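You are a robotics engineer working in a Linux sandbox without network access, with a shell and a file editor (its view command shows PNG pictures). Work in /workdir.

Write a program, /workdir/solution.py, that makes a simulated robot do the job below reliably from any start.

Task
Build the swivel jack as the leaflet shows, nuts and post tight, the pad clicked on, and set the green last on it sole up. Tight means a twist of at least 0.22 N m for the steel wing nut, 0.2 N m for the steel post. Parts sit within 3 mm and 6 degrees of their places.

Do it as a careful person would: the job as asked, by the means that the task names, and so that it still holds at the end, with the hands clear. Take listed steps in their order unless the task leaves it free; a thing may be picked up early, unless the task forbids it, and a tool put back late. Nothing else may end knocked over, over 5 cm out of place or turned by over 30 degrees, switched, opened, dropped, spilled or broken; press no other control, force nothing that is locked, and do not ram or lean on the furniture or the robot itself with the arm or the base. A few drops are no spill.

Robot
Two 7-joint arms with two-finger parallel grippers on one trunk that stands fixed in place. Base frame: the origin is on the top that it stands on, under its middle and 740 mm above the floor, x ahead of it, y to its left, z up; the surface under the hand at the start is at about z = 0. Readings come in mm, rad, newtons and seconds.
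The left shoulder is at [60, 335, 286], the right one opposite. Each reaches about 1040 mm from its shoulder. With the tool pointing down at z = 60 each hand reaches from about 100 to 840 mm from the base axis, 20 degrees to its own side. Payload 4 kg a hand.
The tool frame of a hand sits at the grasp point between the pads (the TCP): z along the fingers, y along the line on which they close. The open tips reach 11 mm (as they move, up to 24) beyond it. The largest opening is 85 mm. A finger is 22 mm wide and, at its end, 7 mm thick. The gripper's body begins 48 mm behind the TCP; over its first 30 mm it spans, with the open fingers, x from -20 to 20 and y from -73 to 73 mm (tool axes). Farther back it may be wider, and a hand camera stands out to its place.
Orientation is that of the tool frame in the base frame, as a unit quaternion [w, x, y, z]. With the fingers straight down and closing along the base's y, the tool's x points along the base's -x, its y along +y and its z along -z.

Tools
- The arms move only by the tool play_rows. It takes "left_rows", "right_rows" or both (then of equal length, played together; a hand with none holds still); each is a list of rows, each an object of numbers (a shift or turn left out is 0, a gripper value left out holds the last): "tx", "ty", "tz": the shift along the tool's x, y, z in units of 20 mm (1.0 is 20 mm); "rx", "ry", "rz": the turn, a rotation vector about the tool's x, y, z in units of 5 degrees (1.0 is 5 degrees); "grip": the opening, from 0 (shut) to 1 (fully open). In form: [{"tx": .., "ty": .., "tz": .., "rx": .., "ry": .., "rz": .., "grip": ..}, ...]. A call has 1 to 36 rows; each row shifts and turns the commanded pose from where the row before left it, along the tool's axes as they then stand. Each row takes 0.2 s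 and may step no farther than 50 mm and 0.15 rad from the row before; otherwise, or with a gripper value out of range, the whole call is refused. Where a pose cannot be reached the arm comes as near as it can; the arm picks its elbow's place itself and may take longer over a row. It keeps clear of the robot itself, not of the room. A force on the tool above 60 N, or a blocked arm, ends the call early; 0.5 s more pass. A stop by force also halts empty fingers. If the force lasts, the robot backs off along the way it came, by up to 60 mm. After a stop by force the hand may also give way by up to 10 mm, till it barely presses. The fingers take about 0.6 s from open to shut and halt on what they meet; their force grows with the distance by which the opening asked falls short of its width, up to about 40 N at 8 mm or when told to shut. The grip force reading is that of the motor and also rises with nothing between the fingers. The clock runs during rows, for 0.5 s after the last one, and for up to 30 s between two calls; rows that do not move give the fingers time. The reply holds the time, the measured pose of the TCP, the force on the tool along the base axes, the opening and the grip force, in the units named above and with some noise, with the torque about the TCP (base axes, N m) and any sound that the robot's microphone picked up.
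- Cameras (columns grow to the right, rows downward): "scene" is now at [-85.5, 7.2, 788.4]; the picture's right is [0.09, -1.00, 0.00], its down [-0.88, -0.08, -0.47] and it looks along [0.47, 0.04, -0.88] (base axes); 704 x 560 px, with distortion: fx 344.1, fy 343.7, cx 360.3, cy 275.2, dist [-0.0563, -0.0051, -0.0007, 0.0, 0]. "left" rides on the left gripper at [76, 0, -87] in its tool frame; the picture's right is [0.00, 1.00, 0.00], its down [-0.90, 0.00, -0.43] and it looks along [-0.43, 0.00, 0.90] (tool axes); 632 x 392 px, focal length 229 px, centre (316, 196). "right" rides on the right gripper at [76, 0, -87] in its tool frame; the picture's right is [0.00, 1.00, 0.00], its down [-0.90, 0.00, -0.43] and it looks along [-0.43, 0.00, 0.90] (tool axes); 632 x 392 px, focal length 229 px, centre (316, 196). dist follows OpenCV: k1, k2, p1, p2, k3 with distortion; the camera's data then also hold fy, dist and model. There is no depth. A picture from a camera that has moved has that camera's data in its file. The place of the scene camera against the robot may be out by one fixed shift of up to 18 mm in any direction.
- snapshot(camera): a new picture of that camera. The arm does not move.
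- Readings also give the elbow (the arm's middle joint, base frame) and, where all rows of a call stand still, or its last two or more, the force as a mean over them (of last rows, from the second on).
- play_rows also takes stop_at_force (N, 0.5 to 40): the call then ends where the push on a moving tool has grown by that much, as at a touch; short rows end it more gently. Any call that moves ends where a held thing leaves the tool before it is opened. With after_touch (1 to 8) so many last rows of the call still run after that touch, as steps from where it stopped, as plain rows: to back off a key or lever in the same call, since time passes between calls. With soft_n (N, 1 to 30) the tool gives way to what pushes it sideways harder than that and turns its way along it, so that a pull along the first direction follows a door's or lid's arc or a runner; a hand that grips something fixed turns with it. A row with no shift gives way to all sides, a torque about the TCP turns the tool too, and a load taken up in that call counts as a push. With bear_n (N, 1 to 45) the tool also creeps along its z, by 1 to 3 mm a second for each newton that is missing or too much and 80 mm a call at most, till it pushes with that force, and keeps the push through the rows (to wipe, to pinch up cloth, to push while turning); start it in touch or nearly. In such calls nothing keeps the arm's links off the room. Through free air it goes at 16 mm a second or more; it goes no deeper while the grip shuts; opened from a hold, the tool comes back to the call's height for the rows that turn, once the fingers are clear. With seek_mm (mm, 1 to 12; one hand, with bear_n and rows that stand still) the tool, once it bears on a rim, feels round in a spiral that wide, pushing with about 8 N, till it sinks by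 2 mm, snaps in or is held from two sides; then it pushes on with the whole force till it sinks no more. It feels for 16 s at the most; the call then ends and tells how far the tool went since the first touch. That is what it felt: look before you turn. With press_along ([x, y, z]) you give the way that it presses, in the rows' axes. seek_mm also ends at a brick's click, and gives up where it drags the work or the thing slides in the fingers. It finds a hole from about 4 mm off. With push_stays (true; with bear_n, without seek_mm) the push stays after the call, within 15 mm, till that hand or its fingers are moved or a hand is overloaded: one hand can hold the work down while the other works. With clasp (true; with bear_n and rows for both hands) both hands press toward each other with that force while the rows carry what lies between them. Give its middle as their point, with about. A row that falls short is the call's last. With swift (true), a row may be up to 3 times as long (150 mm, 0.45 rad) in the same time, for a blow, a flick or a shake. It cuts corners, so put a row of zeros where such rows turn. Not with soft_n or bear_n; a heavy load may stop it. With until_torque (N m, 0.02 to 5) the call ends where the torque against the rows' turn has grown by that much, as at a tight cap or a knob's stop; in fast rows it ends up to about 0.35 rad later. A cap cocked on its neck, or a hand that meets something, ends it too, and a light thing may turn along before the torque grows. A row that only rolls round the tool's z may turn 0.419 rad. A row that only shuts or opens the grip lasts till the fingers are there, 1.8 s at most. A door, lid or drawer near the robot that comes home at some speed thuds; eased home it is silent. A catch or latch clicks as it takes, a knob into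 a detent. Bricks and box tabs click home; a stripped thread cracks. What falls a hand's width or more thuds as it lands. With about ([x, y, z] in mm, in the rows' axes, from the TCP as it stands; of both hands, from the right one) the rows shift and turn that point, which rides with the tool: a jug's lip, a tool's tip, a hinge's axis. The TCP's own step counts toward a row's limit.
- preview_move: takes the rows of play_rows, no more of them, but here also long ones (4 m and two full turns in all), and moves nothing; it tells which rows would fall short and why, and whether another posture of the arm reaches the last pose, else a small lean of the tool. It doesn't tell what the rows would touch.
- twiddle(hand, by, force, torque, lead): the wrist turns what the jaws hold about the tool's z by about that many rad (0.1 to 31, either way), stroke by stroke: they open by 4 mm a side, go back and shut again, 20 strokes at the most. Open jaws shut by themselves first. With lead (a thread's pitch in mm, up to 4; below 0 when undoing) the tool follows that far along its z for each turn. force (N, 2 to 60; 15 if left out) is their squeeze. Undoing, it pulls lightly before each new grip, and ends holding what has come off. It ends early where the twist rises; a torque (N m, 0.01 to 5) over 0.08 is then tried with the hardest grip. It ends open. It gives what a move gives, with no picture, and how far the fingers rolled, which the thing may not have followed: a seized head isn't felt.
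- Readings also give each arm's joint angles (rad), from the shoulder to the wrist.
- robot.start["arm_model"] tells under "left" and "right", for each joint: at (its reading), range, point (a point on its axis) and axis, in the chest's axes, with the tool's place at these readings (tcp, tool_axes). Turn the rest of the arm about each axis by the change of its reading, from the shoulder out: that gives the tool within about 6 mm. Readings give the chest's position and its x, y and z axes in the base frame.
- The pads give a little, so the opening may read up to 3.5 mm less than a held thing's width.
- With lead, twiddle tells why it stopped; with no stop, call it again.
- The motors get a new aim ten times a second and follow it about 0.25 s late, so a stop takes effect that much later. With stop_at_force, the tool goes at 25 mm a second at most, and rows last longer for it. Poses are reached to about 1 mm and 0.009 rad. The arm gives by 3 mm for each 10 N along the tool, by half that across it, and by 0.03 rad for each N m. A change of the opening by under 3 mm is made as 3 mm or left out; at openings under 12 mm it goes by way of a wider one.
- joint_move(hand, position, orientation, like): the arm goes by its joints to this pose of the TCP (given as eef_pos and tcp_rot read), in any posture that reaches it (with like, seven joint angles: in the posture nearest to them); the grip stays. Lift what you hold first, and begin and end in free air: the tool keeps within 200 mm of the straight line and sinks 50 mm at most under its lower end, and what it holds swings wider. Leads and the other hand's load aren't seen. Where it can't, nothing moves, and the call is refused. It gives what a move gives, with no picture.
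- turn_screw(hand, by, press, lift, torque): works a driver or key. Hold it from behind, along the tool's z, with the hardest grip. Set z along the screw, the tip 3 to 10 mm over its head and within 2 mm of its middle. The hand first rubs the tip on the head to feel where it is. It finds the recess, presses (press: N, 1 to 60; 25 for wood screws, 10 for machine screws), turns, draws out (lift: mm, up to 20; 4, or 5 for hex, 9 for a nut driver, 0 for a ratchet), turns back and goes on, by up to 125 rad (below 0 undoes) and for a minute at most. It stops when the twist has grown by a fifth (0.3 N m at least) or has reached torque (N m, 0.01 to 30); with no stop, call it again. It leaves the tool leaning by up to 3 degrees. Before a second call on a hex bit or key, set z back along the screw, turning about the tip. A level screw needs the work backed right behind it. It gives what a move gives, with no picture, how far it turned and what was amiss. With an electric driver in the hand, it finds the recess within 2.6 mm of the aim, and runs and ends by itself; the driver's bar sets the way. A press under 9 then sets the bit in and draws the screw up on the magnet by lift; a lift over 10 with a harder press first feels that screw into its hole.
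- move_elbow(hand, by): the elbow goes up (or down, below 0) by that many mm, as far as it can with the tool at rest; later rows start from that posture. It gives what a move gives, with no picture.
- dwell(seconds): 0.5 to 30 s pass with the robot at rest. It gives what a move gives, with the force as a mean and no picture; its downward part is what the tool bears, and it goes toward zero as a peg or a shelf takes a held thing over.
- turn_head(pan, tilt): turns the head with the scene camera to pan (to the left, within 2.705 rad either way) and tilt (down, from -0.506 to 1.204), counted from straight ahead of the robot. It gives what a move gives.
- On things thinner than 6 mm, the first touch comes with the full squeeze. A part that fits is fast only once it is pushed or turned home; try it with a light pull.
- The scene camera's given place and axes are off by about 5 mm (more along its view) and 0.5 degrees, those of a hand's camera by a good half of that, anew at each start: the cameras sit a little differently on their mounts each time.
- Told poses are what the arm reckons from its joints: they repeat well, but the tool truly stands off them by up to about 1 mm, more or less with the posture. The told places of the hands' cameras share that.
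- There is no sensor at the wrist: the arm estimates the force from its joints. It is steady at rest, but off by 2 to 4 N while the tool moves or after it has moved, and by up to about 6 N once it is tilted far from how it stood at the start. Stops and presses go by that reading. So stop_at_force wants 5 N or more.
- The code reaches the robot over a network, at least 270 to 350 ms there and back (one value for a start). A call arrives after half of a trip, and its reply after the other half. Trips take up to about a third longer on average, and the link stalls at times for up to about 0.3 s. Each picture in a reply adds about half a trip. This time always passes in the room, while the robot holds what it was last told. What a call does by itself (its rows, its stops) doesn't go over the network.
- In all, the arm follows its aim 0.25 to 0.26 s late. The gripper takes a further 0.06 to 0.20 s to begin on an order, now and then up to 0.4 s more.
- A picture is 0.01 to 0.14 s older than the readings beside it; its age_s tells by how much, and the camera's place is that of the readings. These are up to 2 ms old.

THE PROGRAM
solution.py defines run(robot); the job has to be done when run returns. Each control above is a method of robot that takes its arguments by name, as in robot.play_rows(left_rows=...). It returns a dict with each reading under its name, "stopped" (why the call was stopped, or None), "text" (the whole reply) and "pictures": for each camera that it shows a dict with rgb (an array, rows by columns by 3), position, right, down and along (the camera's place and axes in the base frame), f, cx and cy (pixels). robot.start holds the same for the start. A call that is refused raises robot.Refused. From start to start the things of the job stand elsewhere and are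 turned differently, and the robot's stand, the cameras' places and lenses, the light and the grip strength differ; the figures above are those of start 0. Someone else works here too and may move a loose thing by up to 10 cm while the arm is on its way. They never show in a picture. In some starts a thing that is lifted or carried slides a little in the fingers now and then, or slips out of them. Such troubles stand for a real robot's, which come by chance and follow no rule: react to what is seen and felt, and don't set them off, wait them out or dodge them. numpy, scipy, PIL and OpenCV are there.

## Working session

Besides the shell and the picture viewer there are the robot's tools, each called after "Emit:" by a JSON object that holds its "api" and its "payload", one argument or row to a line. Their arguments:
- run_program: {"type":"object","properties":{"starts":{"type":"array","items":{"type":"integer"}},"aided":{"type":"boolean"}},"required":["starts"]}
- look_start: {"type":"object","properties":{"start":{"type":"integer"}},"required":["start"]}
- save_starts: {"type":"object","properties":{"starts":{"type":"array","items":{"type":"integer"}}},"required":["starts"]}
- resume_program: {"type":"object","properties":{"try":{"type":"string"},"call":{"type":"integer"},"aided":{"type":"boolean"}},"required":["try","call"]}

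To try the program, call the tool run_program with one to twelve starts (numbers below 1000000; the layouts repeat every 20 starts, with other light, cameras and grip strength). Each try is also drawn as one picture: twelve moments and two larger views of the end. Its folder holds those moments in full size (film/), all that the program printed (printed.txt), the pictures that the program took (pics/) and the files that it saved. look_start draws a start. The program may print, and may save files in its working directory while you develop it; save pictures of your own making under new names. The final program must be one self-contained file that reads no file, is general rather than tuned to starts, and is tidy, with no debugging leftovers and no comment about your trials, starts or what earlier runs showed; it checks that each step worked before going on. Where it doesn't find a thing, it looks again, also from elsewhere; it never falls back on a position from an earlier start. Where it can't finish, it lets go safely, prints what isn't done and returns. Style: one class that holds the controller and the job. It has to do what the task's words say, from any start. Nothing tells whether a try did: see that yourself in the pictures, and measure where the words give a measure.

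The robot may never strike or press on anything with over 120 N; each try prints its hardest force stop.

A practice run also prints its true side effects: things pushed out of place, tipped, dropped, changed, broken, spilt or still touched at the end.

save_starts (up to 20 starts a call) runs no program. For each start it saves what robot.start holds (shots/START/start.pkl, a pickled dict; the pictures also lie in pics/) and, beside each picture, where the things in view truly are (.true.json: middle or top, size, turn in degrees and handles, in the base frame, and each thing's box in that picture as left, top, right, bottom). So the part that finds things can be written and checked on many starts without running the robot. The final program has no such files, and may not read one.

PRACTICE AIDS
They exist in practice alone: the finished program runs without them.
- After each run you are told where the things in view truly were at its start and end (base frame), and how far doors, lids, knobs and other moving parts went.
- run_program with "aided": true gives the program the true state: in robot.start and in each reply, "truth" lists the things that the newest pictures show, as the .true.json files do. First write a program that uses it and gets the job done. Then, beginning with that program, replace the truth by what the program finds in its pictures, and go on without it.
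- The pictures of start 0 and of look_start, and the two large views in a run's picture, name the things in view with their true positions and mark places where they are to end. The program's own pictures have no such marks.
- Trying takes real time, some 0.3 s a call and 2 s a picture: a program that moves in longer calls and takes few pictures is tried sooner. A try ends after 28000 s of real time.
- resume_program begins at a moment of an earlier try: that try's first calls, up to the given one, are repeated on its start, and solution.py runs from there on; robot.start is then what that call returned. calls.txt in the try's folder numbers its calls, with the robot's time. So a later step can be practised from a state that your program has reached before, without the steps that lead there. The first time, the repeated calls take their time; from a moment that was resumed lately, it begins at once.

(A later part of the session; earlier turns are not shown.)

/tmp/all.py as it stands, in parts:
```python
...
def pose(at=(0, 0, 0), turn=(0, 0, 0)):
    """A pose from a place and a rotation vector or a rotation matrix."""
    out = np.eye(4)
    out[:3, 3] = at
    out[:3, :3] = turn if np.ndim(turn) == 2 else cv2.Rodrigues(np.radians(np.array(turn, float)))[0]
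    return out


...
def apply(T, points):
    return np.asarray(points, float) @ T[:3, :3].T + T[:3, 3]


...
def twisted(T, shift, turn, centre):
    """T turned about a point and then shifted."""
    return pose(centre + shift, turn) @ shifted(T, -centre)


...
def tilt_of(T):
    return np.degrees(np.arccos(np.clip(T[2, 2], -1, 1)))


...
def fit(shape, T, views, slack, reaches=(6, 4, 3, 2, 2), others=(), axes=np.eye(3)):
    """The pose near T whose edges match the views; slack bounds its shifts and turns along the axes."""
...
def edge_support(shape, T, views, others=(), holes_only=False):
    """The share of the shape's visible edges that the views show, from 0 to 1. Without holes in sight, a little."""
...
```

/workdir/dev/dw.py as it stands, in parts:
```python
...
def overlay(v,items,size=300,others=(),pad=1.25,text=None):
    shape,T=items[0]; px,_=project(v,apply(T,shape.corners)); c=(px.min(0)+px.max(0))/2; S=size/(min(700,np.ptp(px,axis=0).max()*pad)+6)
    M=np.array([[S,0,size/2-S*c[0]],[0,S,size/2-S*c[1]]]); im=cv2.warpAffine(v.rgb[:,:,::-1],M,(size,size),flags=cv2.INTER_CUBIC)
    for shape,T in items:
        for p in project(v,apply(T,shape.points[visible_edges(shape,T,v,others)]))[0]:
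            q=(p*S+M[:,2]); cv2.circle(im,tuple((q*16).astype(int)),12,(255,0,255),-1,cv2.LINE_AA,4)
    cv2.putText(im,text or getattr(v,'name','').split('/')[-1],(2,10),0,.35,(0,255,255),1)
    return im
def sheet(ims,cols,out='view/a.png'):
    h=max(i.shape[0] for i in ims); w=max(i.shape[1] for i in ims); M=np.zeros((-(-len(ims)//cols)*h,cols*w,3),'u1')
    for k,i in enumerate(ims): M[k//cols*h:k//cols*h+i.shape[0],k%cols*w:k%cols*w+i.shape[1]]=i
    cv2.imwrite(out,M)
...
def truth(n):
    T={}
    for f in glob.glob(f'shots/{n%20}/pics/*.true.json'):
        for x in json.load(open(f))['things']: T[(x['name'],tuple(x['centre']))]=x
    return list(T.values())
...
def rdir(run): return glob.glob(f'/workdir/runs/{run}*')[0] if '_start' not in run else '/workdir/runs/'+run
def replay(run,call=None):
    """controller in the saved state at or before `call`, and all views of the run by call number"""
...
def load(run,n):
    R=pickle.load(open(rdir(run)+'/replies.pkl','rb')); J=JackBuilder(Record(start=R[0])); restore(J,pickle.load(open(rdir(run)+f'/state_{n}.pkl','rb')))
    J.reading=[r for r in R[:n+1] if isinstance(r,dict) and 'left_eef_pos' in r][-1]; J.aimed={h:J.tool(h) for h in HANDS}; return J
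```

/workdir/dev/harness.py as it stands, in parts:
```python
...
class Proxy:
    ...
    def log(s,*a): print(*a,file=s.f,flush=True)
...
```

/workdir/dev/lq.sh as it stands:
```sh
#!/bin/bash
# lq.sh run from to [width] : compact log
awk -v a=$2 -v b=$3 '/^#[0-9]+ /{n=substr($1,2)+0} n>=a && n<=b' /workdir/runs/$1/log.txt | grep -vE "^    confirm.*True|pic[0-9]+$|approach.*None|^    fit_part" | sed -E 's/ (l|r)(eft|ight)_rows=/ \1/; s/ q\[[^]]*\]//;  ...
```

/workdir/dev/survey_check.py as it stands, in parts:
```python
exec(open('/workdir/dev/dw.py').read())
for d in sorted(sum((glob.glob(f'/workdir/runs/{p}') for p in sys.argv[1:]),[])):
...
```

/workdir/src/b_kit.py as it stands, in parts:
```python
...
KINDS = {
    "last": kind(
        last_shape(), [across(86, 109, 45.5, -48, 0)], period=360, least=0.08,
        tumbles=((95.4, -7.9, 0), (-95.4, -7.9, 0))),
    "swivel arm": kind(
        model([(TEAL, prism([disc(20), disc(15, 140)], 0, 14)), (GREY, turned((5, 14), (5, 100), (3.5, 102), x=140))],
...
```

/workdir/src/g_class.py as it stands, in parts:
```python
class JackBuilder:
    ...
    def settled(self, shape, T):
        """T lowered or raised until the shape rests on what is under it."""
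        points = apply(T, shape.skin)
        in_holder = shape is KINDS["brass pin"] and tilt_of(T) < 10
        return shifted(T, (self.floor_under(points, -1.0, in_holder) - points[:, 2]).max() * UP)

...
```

Emit:
{"api": "run_program", "payload": {
  "starts": [70,71,72,73,74,75,76,97,78,79],
  "aided": true
}}

```text
start 70: the program ran to its end; ended at 1493 s after 721 calls; force stops 0; side effects: none; picture: runs/027_start70/film.png
truly, at the start (base frame, mm): spindle foot middle [431.0, 462.0, 40.0], turned -90.0 degrees; index block middle [248.0, 503.0, 25.0], turned -90.0 degrees; brass bearing ring middle [193.0, -171.0, 16.0], turned -75.0 degrees; swivel arm middle [439.0, 288.0, 63.0], turned -91.0 degrees; black collar middle [325.0, -38.0, 16.0], turned 13.0 degrees; brass last pin middle [438.0, 23.0, 33.0], turned -90.0 degrees; red index pin middle [368.0, 89.0, 21.0], turned 104.0 degrees; long toe sleeve middle [397.0, -90.0, 41.0], turned -79.0 degrees; yellow spacer middle [341.0, -132.0, 17.0], turned -156.0 degrees; yellow spacer middle [112.0, 64.0, 5.0], turned -44.0 degrees; toe saddle middle [397.0, -193.0, 23.0], turned 38.0 degrees; green last middle [441.0, 604.0, 66.0], turned 24.0 degrees; steel wing nut middle [149.0, -28.0, 9.0], turned -108.0 degrees; steel wing nut middle [147.0, -78.0, 9.0], turned 35.0 degrees; steel post middle [251.0, 13.0, 26.0], turned 83.0 degrees; rubber toe pad middle [494.0, -94.0, 12.0], turned 116.0 degrees
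truly, at the end (base frame, mm): spindle foot middle [252.0, 284.0, 52.0], turned -90.0 degrees; steel washer middle [305.0, 283.0, 36.0], turned -90.0 degrees; steel washer middle [199.0, 283.0, 36.0], turned 112.0 degrees; index block middle [251.0, 195.0, 37.0], turned -90.0 degrees; brass bearing ring middle [251.0, 283.0, 46.0], turned -105.0 degrees; swivel arm middle [252.0, 216.0, 101.0], turned -90.0 degrees; black collar middle [251.0, 283.0, 68.0], turned 13.0 degrees; brass last pin middle [252.0, 283.0, 107.0], turned -136.0 degrees; red index pin middle [252.0, 196.0, 60.0], turned -101.0 degrees; long toe sleeve middle [252.0, 144.0, 93.0], turned -32.0 degrees; yellow spacer middle [252.0, 144.0, 137.0], turned -155.0 degrees; yellow spacer middle [252.0, 143.0, 127.0], turned -43.0 degrees; toe saddle middle [252.0, 143.0, 153.0], turned 39.0 degrees; green last middle [252.0, 219.0, 155.0], turned -90.0 degrees; steel wing nut middle [198.0, 283.0, 48.0], turned 174.0 degrees; steel wing nut middle [304.0, 283.0, 48.0], turned 147.0 degrees
The jack is built and the last sits on it. The pad was pressed but not heard to snap.

start 71: the program ran to its end; ended at 1393 s after 706 calls; force stops 0; side effects: none; picture: runs/027_start71/film.png
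truly, at the start (base frame, mm): spindle foot middle [253.0, 408.0, 40.0], turned -90.0 degrees; steel washer middle [223.0, 585.0, 22.0], turned -90.0 degrees; steel washer middle [273.0, 585.0, 22.0], turned -90.0 degrees; brass bearing ring middle [207.0, -194.0, 16.0], turned 108.0 degrees; swivel arm middle [421.0, 134.0, 63.0], turned 107.0 degrees; black collar middle [252.0, -128.0, 16.0], turned -101.0 degrees; brass last pin middle [438.0, 23.0, 33.0], turned -90.0 degrees; red index pin middle [454.0, -164.0, 21.0], turned -12.0 degrees; long toe sleeve middle [402.0, -6.0, 41.0], turned -30.0 degrees; yellow spacer middle [303.0, -77.0, 17.0], turned 126.0 degrees; yellow spacer middle [169.0, -22.0, 17.0], turned -103.0 degrees; toe saddle middle [439.0, -229.0, 16.0], turned 125.0 degrees; green last middle [475.0, 531.0, 66.0], turned 2.0 degrees; steel wing nut middle [210.0, 35.0, 21.0], turned 135.0 degrees; steel wing nut middle [239.0, -13.0, 21.0], turned 2.0 degrees; steel post middle [146.0, 41.0, 14.0], turned 146.0 degrees
truly, at the end (base frame, mm): spindle foot middle [252.0, 283.0, 52.0], turned -90.0 degrees; steel washer middle [305.0, 283.0, 36.0], turned -91.0 degrees; steel washer middle [198.0, 284.0, 36.0], turned -111.0 degrees; index block middle [251.0, 195.0, 37.0], turned -90.0 degrees; brass bearing ring middle [251.0, 284.0, 46.0], turned -133.0 degrees; swivel arm middle [252.0, 216.0, 101.0], turned -90.0 degrees; black collar middle [251.0, 283.0, 68.0], turned -103.0 degrees; brass last pin middle [251.0, 283.0, 107.0], turned -150.0 degrees; red index pin middle [252.0, 195.0, 60.0], turned 124.0 degrees; long toe sleeve middle [252.0, 143.0, 93.0], turned -30.0 degrees; yellow spacer middle [251.0, 143.0, 137.0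], turned 125.0 degrees; yellow spacer middle [252.0, 144.0, 127.0], turned -103.0 degrees; green last middle [250.0, 219.0, 154.0], turned -90.0 degrees; steel wing nut middle [304.0, 283.0, 48.0], turned 57.0 degrees; steel wing nut middle [198.0, 283.0, 48.0], turned -8.0 degrees; steel post middle [252.0, 283.0, 86.0], turned 149.0 degrees
The jack is built and the last sits on it.

start 72: the program ran to its end; ended at 309 s after 165 calls; force stops 0; side effects: none; picture: runs/027_start72/film.png
truly, at the start (base frame, mm): spindle foot middle [333.0, 550.0, 36.0], turned -87.0 degrees; steel washer middle [273.0, 485.0, 22.0], turned -90.0 degrees; steel washer middle [323.0, 485.0, 22.0], turned -90.0 degrees; index block middle [226.0, 412.0, 25.0], turned -103.0 degrees; brass bearing ring middle [117.0, -191.0, 4.0], turned 8.0 degrees; swivel arm middle [436.0, 112.0, 63.0], turned 82.0 degrees; black collar middle [323.0, -272.0, 16.0], turned -90.0 degrees; brass last pin middle [488.0, -77.0, 33.0], turned -90.0 degrees; red index pin middle [418.0, -236.0, 21.0], turned 46.0 degrees; long toe sleeve middle [474.0, -239.0, 41.0], turned 88.0 degrees; yellow spacer middle [367.0, -122.0, 17.0], turned -76.0 degrees; yellow spacer middle [355.0, -70.0, 17.0], turned 5.0 degrees; toe saddle middle [432.0, -166.0, 23.0], turned -17.0 degrees; green last middle [459.0, 377.0, 66.0], turned -90.0 degrees; steel wing nut middle [282.0, -41.0, 21.0], turned -172.0 degrees; steel wing nut middle [165.0, -4.0, 9.0], turned 125.0 degrees
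truly, at the end (base frame, mm): spindle foot middle [333.0, 550.0, 36.0], turned -87.0 degrees; steel washer middle [273.0, 485.0, 22.0], turned -90.0 degrees; steel washer middle [323.0, 485.0, 22.0], turned -90.0 degrees; index block middle [293.0, 373.0, 25.0], turned -91.0 degrees; brass bearing ring middle [117.0, -191.0, 4.0], turned 8.0 degrees; swivel arm middle [436.0, 112.0, 63.0], turned 82.0 degrees; black collar middle [323.0, -272.0, 16.0], turned -90.0 degrees; brass last pin middle [488.0, -77.0, 33.0], turned -90.0 degrees; red index pin middle [419.0, -235.0, 21.0], turned 46.0 degrees; long toe sleeve middle [474.0, -239.0, 41.0], turned 88.0 degrees; yellow spacer middle [367.0, -122.0, 17.0], turned -76.0 degrees; yellow spacer middle [355.0, -70.0, 17.0], turned 5.0 degrees; toe saddle middle [432.0, -166.0, 23.0], turned -17.0 degrees; green last middle [459.0, 377.0, 66.0], turned -90.0 degrees; steel wing nut middle [279.0, -41.0, 20.0], turned -172.0 degrees; steel wing nut middle [165.0, -4.0, 9.0], turned 125.0 degrees
Stopped because the index block could not be picked up. Not fitted: last, swivel arm, spindle foot, saddle, pad, index pin, bearing ring, spacer, brass pin, index block, collar, sleeve, post, wing nut, washer.

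start 73: the program ran to its end; ended at 1356 s after 683 calls; force stops 0; side effects: none; picture: runs/027_start73/film.png
truly, at the start (base frame, mm): spindle foot middle [303.0, 308.0, 40.0], turned -90.0 degrees; steel washer middle [273.0, 485.0, 22.0], turned -90.0 degrees; steel washer middle [323.0, 485.0, 22.0], turned -90.0 degrees; index block middle [298.0, 403.0, 25.0], turned -90.0 degrees; brass bearing ring middle [91.0, -181.0, 4.0], turned -179.0 degrees; swivel arm middle [448.0, 115.0, 63.0], turned -90.0 degrees; black collar middle [362.0, -181.0, 16.0], turned 13.0 degrees; brass last pin middle [488.0, -77.0, 33.0], turned -90.0 degrees; red index pin middle [494.0, 200.0, 21.0], turned -3.0 degrees; long toe sleeve middle [452.0, -244.0, 41.0], turned -137.0 degrees; yellow spacer middle [161.0, -38.0, 5.0], turned -74.0 degrees; yellow spacer middle [291.0, -163.0, 17.0], turned -27.0 degrees; toe saddle middle [403.0, -272.0, 23.0], turned -90.0 degrees; green last middle [478.0, 417.0, 66.0], turned -94.0 degrees; steel wing nut middle [229.0, -131.0, 21.0], turned -98.0 degrees; steel wing nut middle [179.0, -100.0, 9.0], turned -99.0 degrees
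truly, at the end (base frame, mm): spindle foot middle [300.0, 183.0, 52.0], turned -90.0 degrees; steel washer middle [354.0, 183.0, 36.0], turned -83.0 degrees; steel washer middle [247.0, 183.0, 36.0], turned -90.0 degrees; index block middle [301.0, 95.0, 37.0], turned -90.0 degrees; brass bearing ring middle [300.0, 184.0, 46.0], turned 180.0 degrees; swivel arm middle [300.0, 116.0, 101.0], turned -90.0 degrees; black collar middle [300.0, 183.0, 68.0], turned 13.0 degrees; brass last pin middle [300.0, 183.0, 107.0], turned -89.0 degrees; red index pin middle [301.0, 95.0, 60.0], turned -11.0 degrees; long toe sleeve middle [301.0, 43.0, 93.0], turned -126.0 degrees; yellow spacer middle [300.0, 43.0, 127.0], turned -74.0 degrees; yellow spacer middle [300.0, 44.0, 137.0], turned -27.0 degrees; green last middle [300.0, 118.0, 154.0], turned -90.0 degrees; steel wing nut middle [248.0, 183.0, 48.0], turned 124.0 degrees; steel wing nut middle [354.0, 183.0, 48.0], turned 38.0 degrees; steel post middle [300.0, 183.0, 86.0], turned 73.0 degrees
The jack is built and the last sits on it.

start 74: the program ran to its end; ended at 1488 s after 732 calls; force stops 0; side effects: none; picture: runs/027_start74/film.png
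truly, at the start (base frame, mm): spindle foot middle [253.0, 358.0, 40.0], turned -90.0 degrees; steel washer middle [223.0, 535.0, 22.0], turned -90.0 degrees; steel washer middle [273.0, 535.0, 22.0], turned -90.0 degrees; index block middle [366.0, 597.0, 22.0], turned 124.0 degrees; brass bearing ring middle [40.0, -178.0, 4.0], turned 83.0 degrees; swivel arm middle [398.0, 165.0, 63.0], turned -90.0 degrees; black collar middle [289.0, -145.0, 16.0], turned -154.0 degrees; brass last pin middle [438.0, -27.0, 33.0], turned -90.0 degrees; red index pin middle [432.0, 35.0, 21.0], turned 105.0 degrees; long toe sleeve middle [389.0, -100.0, 41.0], turned 8.0 degrees; yellow spacer middle [114.0, -121.0, 5.0], turned 102.0 degrees; yellow spacer middle [184.0, -98.0, 17.0], turned -158.0 degrees; toe saddle middle [422.0, -197.0, 23.0], turned -155.0 degrees; green last middle [417.0, 402.0, 66.0], turned 85.0 degrees; steel wing nut middle [127.0, 77.0, 9.0], turned 72.0 degrees; steel wing nut middle [149.0, 0.0, 9.0], turned -102.0 degrees
truly, at the end (base frame, mm): spindle foot middle [251.0, 233.0, 52.0], turned -90.0 degrees; steel washer middle [304.0, 233.0, 36.0], turned -91.0 degrees; steel washer middle [198.0, 233.0, 36.0], turned -92.0 degrees; index block middle [251.0, 145.0, 37.0], turned 90.0 degrees; brass bearing ring middle [251.0, 233.0, 46.0], turned 83.0 degrees; swivel arm middle [251.0, 165.0, 101.0], turned -90.0 degrees; black collar middle [251.0, 232.0, 68.0], turned -152.0 degrees; brass last pin middle [252.0, 233.0, 107.0], turned -91.0 degrees; red index pin middle [251.0, 145.0, 60.0], turned 79.0 degrees; long toe sleeve middle [252.0, 93.0, 93.0], turned 8.0 degrees; green last middle [251.0, 168.0, 154.0], turned -91.0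 degrees; steel wing nut middle [198.0, 233.0, 48.0], turned -128.0 degrees; steel wing nut middle [304.0, 233.0, 48.0], turned -140.0 degrees; steel post middle [251.0, 233.0, 86.0], turned 149.0 degrees; far heel margin middle [342.0, -723.0, 186.0], turned to 74.5 degrees (shut 0.0, open 80.0); near heel margin middle [283.0, -723.0, 186.0], turned to 77.1 degrees (shut 0.0, open 80.0)
truly, parts that move: far heel margin turns from 0 (shut) to 80 (open) degrees: 74.5 at the start, 74.5 to 74.5 on the way, 74.5 at the end; near heel margin turns from 0 (shut) to 80 (open) degrees: 77.1 at the start, 77.1 to 77.1 on the way, 77.1 at the end
The jack is built and the last sits on it.

start 75: the program ran to its end; ended at 1288 s after 667 calls; force stops 0; side effects: none; picture: runs/027_start75/film.png
truly, at the start (base frame, mm): spindle foot middle [303.0, 308.0, 40.0], turned -90.0 degrees; steel washer middle [273.0, 485.0, 22.0], turned -90.0 degrees; steel washer middle [323.0, 485.0, 22.0], turned -90.0 degrees; index block middle [298.0, 403.0, 25.0], turned -90.0 degrees; brass bearing ring middle [240.0, -284.0, 16.0], turned -56.0 degrees; swivel arm middle [448.0, 115.0, 63.0], turned -90.0 degrees; black collar middle [332.0, -261.0, 16.0], turned -128.0 degrees; brass last pin middle [488.0, -77.0, 33.0], turned -90.0 degrees; red index pin middle [455.0, -158.0, 21.0], turned -94.0 degrees; long toe sleeve middle [452.0, -277.0, 41.0], turned -140.0 degrees; yellow spacer middle [139.0, -165.0, 5.0], turned 163.0 degrees; yellow spacer middle [329.0, -76.0, 17.0], turned 67.0 degrees; toe saddle middle [514.0, -241.0, 23.0], turned 95.0 degrees; green last middle [460.0, 497.0, 66.0], turned 80.0 degrees; steel wing nut middle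 [224.0, -175.0, 20.0], turned 74.0 degrees; steel wing nut middle [328.0, -193.0, 20.0], turned -96.0 degrees
truly, at the end (base frame, mm): spindle foot middle [301.0, 183.0, 52.0], turned -90.0 degrees; steel washer middle [354.0, 183.0, 36.0], turned -68.0 degrees; steel washer middle [248.0, 183.0, 36.0], turned -90.0 degrees; index block middle [301.0, 95.0, 37.0], turned -90.0 degrees; brass bearing ring middle [302.0, 183.0, 46.0], turned -57.0 degrees; swivel arm middle [301.0, 115.0, 101.0], turned -90.0 degrees; black collar middle [301.0, 183.0, 68.0], turned -124.0 degrees; brass last pin middle [301.0, 183.0, 107.0], turned -90.0 degrees; red index pin middle [301.0, 95.0, 60.0], turned -171.0 degrees; long toe sleeve middle [301.0, 43.0, 93.0], turned -140.0 degrees; green last middle [300.0, 119.0, 154.0], turned -90.0 degrees; steel wing nut middle [248.0, 183.0, 48.0], turned 118.0 degrees; steel wing nut middle [354.0, 183.0, 48.0], turned -47.0 degrees; steel post middle [301.0, 183.0, 86.0], turned 68.0 degrees; near heel margin middle [333.0, -773.0, 186.0], turned to 77.1 degrees (shut 0.0, open 80.0); orange flannel middle [304.0, -441.0, 19.0], its own corners [[218.0, -445.0, 1.0], [312.0, -509.0, 2.0], [407.0, -442.0, 2.0], [241.0, -353.0, 5.0]], 30% lying open
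truly, parts that move: near heel margin turns from 0 (shut) to 80 (open) degrees: 77.1 at the start, 77.1 to 77.1 on the way, 77.1 at the end
The jack is built and the last sits on it.

start 76: the program ran to its end; ended at 1527 s after 747 calls; force stops 0; side effects: none; picture: runs/027_start76/film.png
truly, at the start (base frame, mm): spindle foot middle [303.0, 208.0, 40.0], turned -90.0 degrees; steel washer middle [273.0, 385.0, 22.0], turned -90.0 degrees; steel washer middle [323.0, 385.0, 22.0], turned -90.0 degrees; index block middle [240.0, 304.0, 25.0], turned 104.0 degrees; brass bearing ring middle [254.0, -392.0, 16.0], turned -118.0 degrees; swivel arm middle [477.0, -42.0, 63.0], turned -89.0 degrees; black collar middle [268.0, -216.0, 16.0], turned 106.0 degrees; brass last pin middle [488.0, -177.0, 33.0], turned -90.0 degrees; red index pin middle [420.0, -76.0, 21.0], turned -60.0 degrees; long toe sleeve middle [522.0, -271.0, 41.0], turned 90.0 degrees; yellow spacer middle [256.0, -159.0, 17.0], turned -165.0 degrees; yellow spacer middle [42.0, -96.0, 5.0], turned -56.0 degrees; toe saddle middle [462.0, -342.0, 23.0], turned 18.0 degrees; green last middle [477.0, 383.0, 66.0], turned 66.0 degrees; steel wing nut middle [185.0, -146.0, 9.0], turned -128.0 degrees; steel wing nut middle [339.0, -271.0, 21.0], turned 10.0 degrees
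truly, at the end (base frame, mm): spindle foot middle [300.0, 83.0, 52.0], turned -90.0 degrees; steel washer middle [354.0, 83.0, 36.0], turned -98.0 degrees; steel washer middle [247.0, 83.0, 36.0], turned -91.0 degrees; index block middle [301.0, -5.0, 37.0], turned 90.0 degrees; brass bearing ring middle [300.0, 83.0, 46.0], turned -118.0 degrees; swivel arm middle [301.0, 15.0, 101.0], turned -89.0 degrees; black collar middle [300.0, 83.0, 68.0], turned 98.0 degrees; brass last pin middle [300.0, 82.0, 107.0], turned -90.0 degrees; red index pin middle [301.0, -5.0, 60.0], turned -102.0 degrees; long toe sleeve middle [302.0, -57.0, 93.0], turned 98.0 degrees; yellow spacer middle [302.0, -57.0, 127.0], turned -166.0 degrees; green last middle [299.0, 17.0, 154.0], turned -90.0 degrees; steel wing nut middle [353.0, 83.0, 48.0], turned -140.0 degrees; steel wing nut middle [247.0, 83.0, 48.0], turned -153.0 degrees; steel post middle [300.0, 83.0, 86.0], turned 32.0 degrees; orange flannel middle [304.0, -540.0, 19.0], its own corners [[218.0, -545.0, 1.0], [312.0, -609.0, 2.0], [408.0, -542.0, 2.0], [241.0, -453.0, 5.0]], 30% lying open
The jack is built and the last sits on it.

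start 97: the program ran to its end; ended at 279 s after 144 calls; force stops 0; side effects: none; picture: runs/027_start97/film.png
truly, at the start (base frame, mm): spindle foot middle [303.0, 358.0, 40.0], turned -90.0 degrees; steel washer middle [273.0, 535.0, 22.0], turned -90.0 degrees; steel washer middle [323.0, 535.0, 22.0], turned -90.0 degrees; index block middle [203.0, 487.0, 22.0], turned -43.0 degrees; brass bearing ring middle [92.0, -185.0, 4.0], turned 41.0 degrees; swivel arm middle [448.0, 165.0, 63.0], turned -90.0 degrees; black collar middle [338.0, -87.0, 16.0], turned 33.0 degrees; brass last pin middle [488.0, -27.0, 33.0], turned -90.0 degrees; red index pin middle [442.0, 0.0, 21.0], turned -105.0 degrees; long toe sleeve middle [400.0, 83.0, 41.0], turned -77.0 degrees; yellow spacer middle [187.0, -15.0, 5.0], turned -63.0 degrees; yellow spacer middle [125.0, -38.0, 5.0], turned 117.0 degrees; toe saddle middle [409.0, -163.0, 23.0], turned -134.0 degrees; green last middle [559.0, 498.0, 63.0], turned -46.0 degrees; steel wing nut middle [199.0, 84.0, 9.0], turned 70.0 degrees; steel wing nut middle [272.0, -75.0, 21.0], turned 156.0 degrees
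truly, at the end (base frame, mm): spindle foot middle [303.0, 358.0, 40.0], turned -90.0 degrees; steel washer middle [273.0, 535.0, 22.0], turned -90.0 degrees; steel washer middle [323.0, 535.0, 22.0], turned -90.0 degrees; index block middle [340.0, 481.0, 25.0], turned -60.0 degrees; brass bearing ring middle [92.0, -185.0, 4.0], turned 41.0 degrees; swivel arm middle [448.0, 166.0, 63.0], turned -90.0 degrees; black collar middle [338.0, -87.0, 16.0], turned 33.0 degrees; brass last pin middle [488.0, -27.0, 33.0], turned -90.0 degrees; red index pin middle [442.0, 2.0, 21.0], turned -105.0 degrees; long toe sleeve middle [400.0, 83.0, 41.0], turned -77.0 degrees; yellow spacer middle [187.0, -15.0, 5.0], turned -63.0 degrees; yellow spacer middle [125.0, -38.0, 5.0], turned 117.0 degrees; toe saddle middle [409.0, -163.0, 23.0], turned -134.0 degrees; green last middle [559.0, 498.0, 63.0], turned -46.0 degrees; steel wing nut middle [199.0, 84.0, 9.0], turned 70.0 degrees; steel wing nut middle [270.0, -73.0, 20.0], turned 156.0 degrees
Stopped because the index block could not be picked up. Not fitted: last, swivel arm, spindle foot, saddle, pad, index pin, bearing ring, spacer, brass pin, index block, collar, sleeve, post, wing nut, washer.

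start 78: the program ran to its end; ended at 1494 s after 748 calls; force stops 0; side effects: none; picture: runs/027_start78/film.png
truly, at the start (base frame, mm): spindle foot middle [303.0, 308.0, 40.0], turned -90.0 degrees; steel washer middle [273.0, 485.0, 22.0], turned -90.0 degrees; steel washer middle [323.0, 485.0, 22.0], turned -90.0 degrees; index block middle [347.0, 426.0, 25.0], turned -91.0 degrees; brass bearing ring middle [239.0, -245.0, 16.0], turned -56.0 degrees; swivel arm middle [451.0, 139.0, 63.0], turned 125.0 degrees; black collar middle [322.0, -163.0, 16.0], turned -81.0 degrees; brass last pin middle [488.0, -77.0, 33.0], turned -90.0 degrees; red index pin middle [457.0, -158.0, 21.0], turned -94.0 degrees; long toe sleeve middle [445.0, -196.0, 41.0], turned 93.0 degrees; yellow spacer middle [146.0, -162.0, 5.0], turned -150.0 degrees; yellow spacer middle [174.0, 32.0, 5.0], turned -141.0 degrees; toe saddle middle [491.0, -238.0, 23.0], turned -174.0 degrees; green last middle [459.0, 377.0, 66.0], turned -90.0 degrees; steel wing nut middle [198.0, -66.0, 9.0], turned 91.0 degrees; steel wing nut middle [384.0, -257.0, 20.0], turned 98.0 degrees
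truly, at the end (base frame, mm): spindle foot middle [301.0, 183.0, 52.0], turned -90.0 degrees; steel washer middle [247.0, 183.0, 36.0], turned -90.0 degrees; steel washer middle [353.0, 183.0, 36.0], turned -67.0 degrees; index block middle [300.0, 95.0, 37.0], turned 90.0 degrees; brass bearing ring middle [300.0, 183.0, 46.0], turned -57.0 degrees; swivel arm middle [301.0, 116.0, 101.0], turned -90.0 degrees; black collar middle [301.0, 183.0, 68.0], turned -90.0 degrees; brass last pin middle [301.0, 183.0, 107.0], turned -93.0 degrees; red index pin middle [301.0, 95.0, 60.0], turned -124.0 degrees; long toe sleeve middle [301.0, 44.0, 93.0], turned 82.0 degrees; green last middle [298.0, 117.0, 154.0], turned -92.0 degrees; steel wing nut middle [354.0, 183.0, 48.0], turned 131.0 degrees; steel wing nut middle [248.0, 183.0, 48.0], turned 117.0 degrees; steel post middle [301.0, 183.0, 86.0], turned 70.0 degrees; near heel margin middle [333.0, -773.0, 186.0], turned to 77.1 degrees (shut 0.0, open 80.0); far heel margin middle [392.0, -773.0, 186.0], turned to 74.5 degrees (shut 0.0, open 80.0)
truly, parts that move: near heel margin turns from 0 (shut) to 80 (open) degrees: 77.1 at the start, 77.1 to 77.1 on the way, 77.1 at the end; far heel margin turns from 0 (shut) to 80 (open) degrees: 74.5 at the start, 74.5 to 74.5 on the way, 74.5 at the end
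The jack is built and the last sits on it.

start 79: the program ran to its end; ended at 1543 s after 774 calls; force stops 0; side effects: none; picture: runs/027_start79/film.png
truly, at the start (base frame, mm): spindle foot middle [253.0, 358.0, 40.0], turned -90.0 degrees; steel washer middle [223.0, 535.0, 22.0], turned -90.0 degrees; steel washer middle [273.0, 535.0, 22.0], turned -90.0 degrees; index block middle [248.0, 453.0, 25.0], turned -90.0 degrees; brass bearing ring middle [216.0, -245.0, 16.0], turned 92.0 degrees; swivel arm middle [398.0, 165.0, 63.0], turned -90.0 degrees; black collar middle [285.0, -242.0, 16.0], turned -162.0 degrees; brass last pin middle [438.0, -27.0, 33.0], turned -90.0 degrees; red index pin middle [414.0, -125.0, 21.0], turned 36.0 degrees; long toe sleeve middle [377.0, -55.0, 41.0], turned 134.0 degrees; yellow spacer middle [193.0, -111.0, 17.0], turned -65.0 degrees; yellow spacer middle [338.0, -151.0, 17.0], turned 94.0 degrees; toe saddle middle [435.0, -222.0, 23.0], turned 166.0 degrees; green last middle [377.0, 428.0, 66.0], turned 91.0 degrees; steel wing nut middle [151.0, 43.0, 9.0], turned -69.0 degrees; steel wing nut middle [130.0, -6.0, 9.0], turned -177.0 degrees
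truly, at the end (base frame, mm): spindle foot middle [252.0, 233.0, 52.0], turned -90.0 degrees; steel washer middle [198.0, 233.0, 36.0], turned -113.0 degrees; steel washer middle [304.0, 233.0, 36.0], turned -90.0 degrees; index block middle [251.0, 145.0, 37.0], turned -90.0 degrees; brass bearing ring middle [251.0, 233.0, 46.0], turned 46.0 degrees; swivel arm middle [251.0, 165.0, 101.0], turned -90.0 degrees; black collar middle [252.0, 233.0, 68.0], turned 138.0 degrees; brass last pin middle [252.0, 233.0, 107.0], turned -74.0 degrees; red index pin middle [251.0, 144.0, 60.0], turned 87.0 degrees; long toe sleeve middle [252.0, 92.0, 93.0], turned 105.0 degrees; yellow spacer middle [251.0, 93.0, 127.0], turned -64.0 degrees; green last middle [251.0, 167.0, 154.0], turned -90.0 degrees; steel wing nut middle [304.0, 233.0, 48.0], turned 50.0 degrees; steel wing nut middle [198.0, 233.0, 48.0], turned -119.0 degrees; steel post middle [252.0, 233.0, 86.0], turned -68.0 degrees; far heel margin middle [342.0, -723.0, 186.0], turned to 74.5 degrees (shut 0.0, open 80.0)
truly, parts that move: far heel margin turns from 0 (shut) to 80 (open) degrees: 74.5 at the start, 74.5 to 74.5 on the way, 74.5 at the end
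The jack is built and the last sits on it.
```

```bash
cd /workdir; for r in 027_start72 027_start97; do echo $r; grep -vE "^#|^    (refit|regard|lower)" runs/$r/log.txt | grep -vE "confirm <(spindle|washer|last|swivel)" | sed -E 's/  +/ /g' | cut -c1-170 | sed -n 2,32p; done
```

```text
027_start72
 spot -> None <last [458.1 377.2 12.1 0. -0. -89.6] s0.26> <swivel arm [427.2 45.5 12.1 -0. -0. 82.5] s0.42> <saddle [ 432.2 -166.4 12.1 0. -0. 3.6] s0.32> <spindle foot 
 survey -> None 
===== survey done at call 35 t 56.1
 confirm <index block [226.3 414.3 14. 6.3 -6.7 77. ] s0.30> . -> True by [1.1 2.5 1.9]
 tell_sides left <index block [223.2 399.8 24.1 -53.8 68.4 63.5] s0.30> . -> None 
 approach <index block [223.2 399.8 24.1 -53.8 68.4 63.5] s0.30> . -> None 
 approach <index block [223.2 399.8 24.1 -53.8 68.4 63.5] s0.30> . -> None 
 confirm <index block [218.3 400.1 24.1 -59.8 74.9 59.8] s0.39> . -> True by [-4.9 0.3 -0. ]
 shun left [221.2 431.3 41. -17.3 135. -82.8] -> None 
 confirm <index block [218.5 400. 24.1 -59.7 74.9 59.8] s0.37> . -> True by [ 0.2 -0.1 -0. ]
 shun left [221.2 431.3 41. -17.3 135. -82.8] -> None 
 confirm <index block [222.1 399.3 24.1 -59.7 74.9 59.7] s0.31> . -> True by [ 3.6 -0.7 0. ]
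 tell_sides left <index block [ 225. 412. 38.1 112.2 -140.7 -0. ] s0.31> . -> None 
 approach <index block [ 225. 412. 38.1 112.2 -140.7 -0. ] s0.31> . -> <plan left c3.5 at[228.5 411.2 39.5] lean24 slant24 open42> 
 held index block w24.1 in_hand [-3.1 0.3 13.6] seems [ 0.8 -0. -1.2] turn 0.9
 take <index block [ 225. 412. 38.1 112.2 -140.7 -0. ] s0.31> <plan left c3.5 at[228.5 411.2 39.5] lean24 slant24 open42> -> True 
 set_down left . [ 228.5 424.3 40.8 -7.3 -153.2 36.8] -> True 
 confirm <index block [225.6 418.7 12.1 0. -0. 90.1] s0.31> . -> False by [0. 0. 0.]
 spot -> None <index block [220.4 398.1 24.1 -69. 69.5 69. ] s0.46>
 approach <index block [225.6 418.7 12.1 0. -0. 90.1] s0.31> . -> None 
 approach <index block [220.4 398.1 24.1 -69. 69.5 69. ] s0.46> . -> None 
 approach <index block [220.4 398.1 24.1 -69. 69.5 69. ] s0.46> . -> None 
 confirm <index block [220.4 398.4 24.1 -68.8 69.6 68.8] s0.31> . -> True by [-0.1 0.3 0. ]
 shun left [202.8 422.6 40.7 112.6 38.1 30.8] -> None 
 confirm <index block [224.4 398.7 25.7 -73.6 56.6 57.7] s0.30> . -> True by [4. 0.3 1.6]
 approach <index block [224.4 398.7 25.7 -73.6 56.6 57.7] s0.30> . -> None 
 confirm <index block [226.6 398.7 24.1 -69. 69.5 69. ] s0.32> . -> True by [ 2.2 -0. -1.6]
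 tell_sides left <index block [ 226.7 411.7 38.1 126.8 -127.8 -0. ] s0.32> . -> None 
 approach <index block [ 226.7 411.7 38.1 126.8 -127.8 -0. ] s0.32> . -> <plan left c2.4 at[233.4 411.6 39.2] lean12 slant12 open42> 
 held index block w24.1 in_hand [-4.6 0.2 15.6] seems [ 2.5 0.4 -2.7] turn 0.7
 take <index block [ 226.7 411.7 38.1 126.8 -127.8 -0. ] s0.32> <plan left c2.4 at[233.4 411.6 39.2] lean12 slant12 open42> -> True 
027_start97
 spot -> None <last [551.3 497.5 8.6 -2.9 6.9 -45.8] s0.26> <swivel arm [448.1 233.1 12. 0.1 0. -90. ] s0.49> <saddle [ 408.9 -162.6 12. -0. 0. -1.3] s0.38> <spindle foot
 survey -> None 
===== survey done at call 35 t 58.8
 confirm <index block [202.1 490. 9.9 -0.6 -12.7 138.1] s0.24> . -> True by [-5.3 5.7 -0.5]
 tell_sides left <index block [ 211. 479.4 21.1 -100.1 28.6 99.3] s0.24> . -> None 
 approach <index block [ 211. 479.4 21.1 -100.1 28.6 99.3] s0.24> . -> None 
 approach <index block [ 211. 479.4 21.1 -100.1 28.6 99.3] s0.24> . -> None 
 approach <index block [ 211. 479.4 21.1 -100.1 28.6 99.3] s0.24> . -> None 
 confirm <index block [ 213. 480.3 23.5 -110.4 36.4 93.4] s0.26> . -> True by [2. 0.9 2.5]
 tell_sides left <index block [ 201.4 489.1 35.8 -165.3 63. -13.8] s0.26> . -> None 
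 approach <index block [ 201.4 489.1 35.8 -165.3 63. -13.8] s0.26> . -> <plan left c2.1 at[203.9 492.3 37.5] lean24 slant20 open42> 
 held index block w24.0 in_hand [ 2.9 -0.2 14.9] seems [ 0.9 0.2 -1.6] turn 1.1
 take <index block [ 201.4 489.1 35.8 -165.3 63. -13.8] s0.26> <plan left c2.1 at[203.9 492.3 37.5] lean24 slant20 open42> -> True 
 set_down left . [ 274.9 -158.2 45.1 128.4 63.6 -2.3] -> True 
 confirm <wing nut [265.4 -82.4 20.2 5.7 109.3 101.6] s0.29> . -> True by [-2.6 2.2 -0.1]
 confirm <collar [338. -86.6 12. 0. 0. -1.4] s0.38> . -> True by [ 0. 1. -0.]
 confirm <index block [ 279.8 -164. 12. 0. -0. 149.7] s0.26> . -> False by [0. 0. 0.]
 spot -> None <index block [ 301.2 -180. 24. -111.5 28. 111.5] s0.41>
 approach <index block [ 279.8 -164. 12. 0. -0. 149.7] s0.26> . -> None 
 approach <index block [ 301.2 -180. 24. -111.5 28. 111.5] s0.41> . -> None 
 approach <index block [ 301.2 -180. 24. -111.5 28. 111.5] s0.41> . -> None 
 approach <index block [ 301.2 -180. 24. -111.5 28. 111.5] s0.41> . -> None 
 confirm <saddle [ 409. -162.4 12. 0. 0. -2.8] s0.37> . -> True by [0. 0.2 0. ]
 confirm <pad [ 397.6 -227.6 12. 0. 0. 0.1] s0.38> . -> True by [ 0.3 1.3 -0. ]
 confirm <wing nut [265.5 -82.3 20.2 5.5 109.4 101.7] s0.30> . -> True by [0.1 0.1 0. ]
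 confirm <collar [337.9 -86.5 12. -0. 0. -0.4] s0.40> . -> True by [-0. 0.1 0. ]
 confirm <index block [ 301.2 -179.4 24. -111.5 28. 111.5] s0.39> . -> True by [ 0. 0.6 -0. ]
 tell_sides left <index block [ 289.8 -173.2 38. 174.6 -43.9 0. ] s0.39> . -> None 
 approach <index block [ 289.8 -173.2 38. 174.6 -43.9 0. ] s0.39> . -> <plan left c1.6 at[ 289.8 -173.2 37.3] lean0 slant0 open42> 
 held index block w24.0 in_hand [ 3. 0.1 12.6] seems [ 1.4 -0. -1.4] turn 1.3
 take <index block [ 289.8 -173.2 38. 174.6 -43.9 0. ] s0.39> <plan left c1.6 at[ 289.8 -173.2 37.3] lean0 slant0 open42> -> True 
```

```bash
cd /workdir; grep "=====" runs/027_start70/log.txt | tail -4; grep -n "snap" runs/027_start7?/log.txt | cut -c1-60
```

```text
===== fit_part spacer done at call 616 t 1303.3
===== fit_part saddle done at call 632 t 1327.6
===== fit_part pad done at call 674 t 1388.4
===== set_last . done at call 718 t 1484.6
runs/027_start71/log.txt:853:#651 t1259 c0  right_rows=3 bea
runs/027_start73/log.txt:823:#633 t1252 c0  right_rows=3 bea
runs/027_start74/log.txt:871:#680 t1375 c0  right_rows=3 bea
runs/027_start75/log.txt:802:#618 t1186 c0  right_rows=3 bea
runs/027_start76/log.txt:889:#697 t1420 c0  right_rows=3 bea
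runs/027_start78/log.txt:896:#684 t1360 c0  right_rows=3 bea
runs/027_start79/log.txt:983:#723 t1432 c0  right_rows=3 bea
```

```bash
cd /workdir; cat > /tmp/t4.py <<'E'
exec(open('/workdir/dev/dw.py').read())
import re
ims=[]
for run in ['027_start72','027_start97','027_start73','027_start74']:
    L=open(rdir(run)+'/log.txt').read().split('\n'); n=0; c=[]
    for l in L:
        m=re.match(r'#(\d+) ',l)
        if m: n=int(m.group(1))
        m=re.match(r'\s+confirm <(index block) \[([^\]]*)\].*True',l)
        if m: c.append((n,m.group(1),np.array(m.group(2).split(),float)))
    J,V=replay(run,40)
    for n,name,p in c[:7]:
        T=pose(p[:3],p[3:]); S=KINDS[name]; v=V[n]; mid=apply(T,S.middle)
        tw=J.settled(S,twisted(T,0,T[:3,:3]@S.twin,mid))
        F=[fit(S,X,[v],(2,2,.5,1,1,3),(4,3,2)) for X in (T,tw)]
        sc=[edge_support(S,X,[v],(),True) for X in F]
        up=max(F,key=lambda X:abs(X[2,2]))
        ims.append(overlay(v,[(S,up)],300,text=f"{run[-2:]}#{n} t{tilt_of(T):.0f} {sc[0]:.2f}/{sc[1]:.2f}"))
    print([(x['centre'],x['tilt'],x['yaw']) for x in truth(int(run[-2:])) if x['name']=='index block'])
sheet(ims[:45],5)
E
python3 /tmp/t4.py; dev/lq.sh 027_start70 640 674 200
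```

```text
[([226.0, 412.0, 25.0], 0, -103.0)]
[([203.0, 487.0, 22.0], 13, -43.0)]
[([298.0, 403.0, 25.0], 0, -90.0)]
[([365.0, 597.0, 22.0], 15, 124.0)]
#641 t1341 r12 p[500.9,-93.9,96.8] F[0.6,0.6,-0.3] Mz0.21 w85.0 
 pinpoint moved [-0.4 0.4 -0. ] share(tool) [0. -0.1 0. ] sup0.24
 approach <pad [492.5 -94.8 6.5 0.1 21.2 4.1] s0.29> . -> <plan right c1.0 at[500. -92.9 32.3] lean12 slant12 open54> 
#642 t1345 r15 sf=9 p[499.5,-92.8,32.0] F[1.7,1.6,0.8] Mz0.22 w54.2 
#643 t1346 r1 p[499.9,-92.7,32.6] F[1.8,1.5,1.2] Mz0.22 w33.9 
 held pad w33.9 in_hand [1.6 0.8 20.5] seems [-2.7 -0.6 4.9] turn -0.5
#645 t1349 r8 sf=14 p[499.8,-92.5,72.9] F[0.4,0.2,-2.0] Mz0.23 w33.9 
 take -> True 
#647 t1352 r9 p[249.9,144.3,227.3] F[1.5,0.5,-1.0] Mz0.17 w33.9 
 regard pad SLID [-2.6 -0.7 4.9] turn -2.3 sup 0.54
 refit_bed [-0.2 ] yaw-0.03 sup0.51 True
 refit saddle [0. -0. -0.] sup0.40
#650 t1356 r12 p[253.6,145.0,226.5] F[-0.3,0.6,-1.0] Mz0.09 w33.9 
#653 t1360 r12 p[249.9,144.5,226.9] F[0.9,-0.2,-0.8] Mz0.08 w33.9 
 pinpoint moved [0. -0. -0.] share(tool) [0.1 -0.2 -0. ] sup0.39
#654 t1362 r3 p[248.1,145.0,197.2] F[2.1,1.3,1.8] Mz0.14 w35.3 
#655 t1364 r7 sf=9 p[247.9,145.4,191.7] F[0.1,-0.3,6.5] Mz0.2 w35.7 
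 lower h=2.9 of 6 off(tool) [-0.2 -0.1]
 slide_in right . [248.2 145.3 188.8 43.9 164.6 -3.8] -> True 
#656 t1366 r1 p[247.8,145.3,191.7] F[-0.3,0.7,0.7] Mz0.21 w43.0 
#657 t1368 r3 p[247.5,145.7,239.6] F[2.1,-0.3,-1.9] Mz0.16 w43.0 
#658 t1369 r1 p[247.6,145.6,239.1] F[1.9,-0.3,-2.0] Mz0.17 w0.0 
#659 t1371 r4 p[252.4,143.1,203.2] F[1.3,1.0,0.9] Mz0.19 w0.0 
#660 t1373 r7 sf=7 p[252.8,143.5,198.5] F[0.3,0.6,0.1] Mz0.25 w0.0 r7 FORCE
 lower h=4.3 of 6 off(tool) [0. 0.6]
#661 t1374 r3 bear_n=15 p[252.7,143.6,198.3] F[0.3,-0.6,14.5] Mz0.23 w0.0 
#662 t1376 r3 bear_n=28 p[252.7,144.0,198.2] F[-0.7,-3.8,26.7] Mz0.25 w0.0 
#663 t1377 r3 bear_n=45 p[252.6,144.5,198.2] F[-2.2,-9.0,44.1] Mz0.24 w0.0 
#664 t1379 r3 p[252.7,144.9,198.1] F[-3.0,-9.2,48.9] Mz0.24 w0.0 
#665 t1380 r5 p[251.9,142.7,231.7] F[0.4,0.0,-1.8] Mz0.23 w0.0 
#666 t1382 r1 p[252.0,142.9,231.0] F[0.2,0.2,-1.8] Mz0.23 w50.4 
 refit_bed [0.2 0.2 -0. ] yaw0.04 sup0.51 True
 refit pad [-0. 0.1 -0. ] sup0.09
#669 t1384 r3 p[308.5,111.4,260.7] F[1.1,1.7,-0.1] Mz0.15 w85.0 
#671 t1386 r3 p[272.6,131.2,278.2] F[1.6,0.9,-1.0] Mz0.13 w85.0 
#673 t1388 r7 p[330.6,98.3,245.5] F[0.9,0.7,-0.2] Mz0.26 w85.0 
 refit_bed [0.6 -0.7 -0.1] yaw-0.04 sup0.49 True
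 refit pad [0.1 0.1 -0. ] sup0.14
 seated <pad [253.4 142.6 158. -0.1] s0.29> right [252.5 143. 158.1 -0.1] -> True 
 click_on <pad [253.4 142.6 158. -0.1] s0.29> right [252.5 143. 158.1 -0.1] -> True 
===== fit_part pad done at call 674 t 1388.4
```

View /workdir/view/a.png

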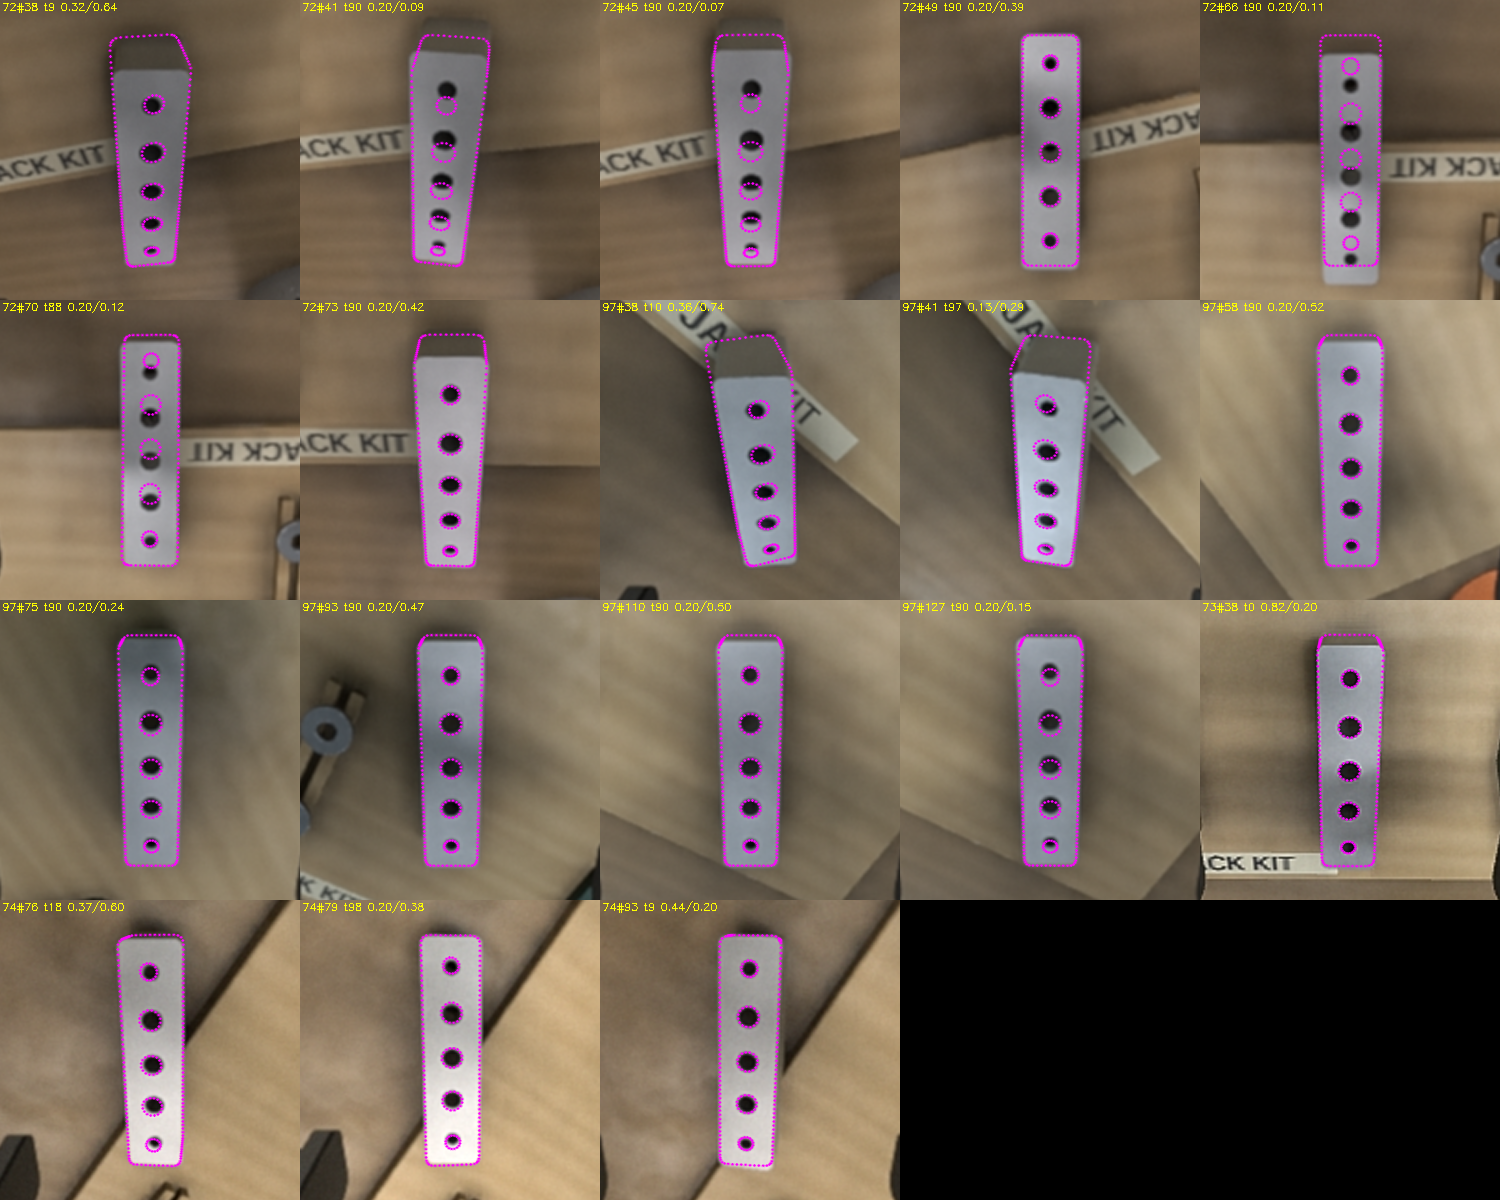

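```bash
cd /workdir; cat > dev/tr.py <<'E'
"""tr.py run name from to : truth of a thing over calls"""
import pickle,sys,glob
R=pickle.load(open(glob.glob(f'/workdir/runs/{sys.argv[1]}*')[0]+'/replies.pkl','rb')); last=None
for i,r in enumerate(R):
    if isinstance(r,dict) and int(sys.argv[3])<=i<=int(sys.argv[4]) and (i==0 or r.get('name')=='snapshot'):
        t=[(x['centre'],x['yaw'],x['tilt']) for x in r.get('truth',[]) if sys.argv[2] in x['name']]
        if t and t!=last: print(i,t); last=t
E
python3 dev/tr.py 027_start70 'toe pad' 0 730; dev/lq.sh 027_start70 632 640 200; cat > /tmp/t5.py <<'E'
exec(open('/workdir/dev/dw.py').read())
J,V=replay('027_start70',640); S=KINDS['pad']; ims=[]
for n,v in V.items():
    if 632<n<=674:
        T=pose((492.5,-94.8,6.5),(0.1,21.2,4.1)) if n<645 else pose((252.5,143,158.1))
        ims.append(overlay(v,[(S,T)],360,pad=2.6))
sheet(ims,4)
E
python3 /tmp/t5.py
```

```text
0 [([494.0, -94.0, 12.0], 116.0, 22)]
244 [([494.0, -94.0, 12.0], 116.0, 21)]
 refit_bed [0.2 0.1 0. ] yaw0.01 sup0.52 True
 refit saddle [0.2 -0.2 0. ] sup0.50
 seated <saddle [252.6 143. 142.1 -0. ] s0.34> right [252.3 143.1 142. -0. ] -> True 
===== fit_part saddle done at call 632 t 1327.6
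#634 t1332 r9 p[500.3,-94.4,97.0] F[0.6,-0.7,-1.1] Mz0.14 w85.0 
#638 t1337 r12 p[492.4,-103.1,97.7] F[1.1,0.8,-0.4] Mz0.17 w85.0 
```

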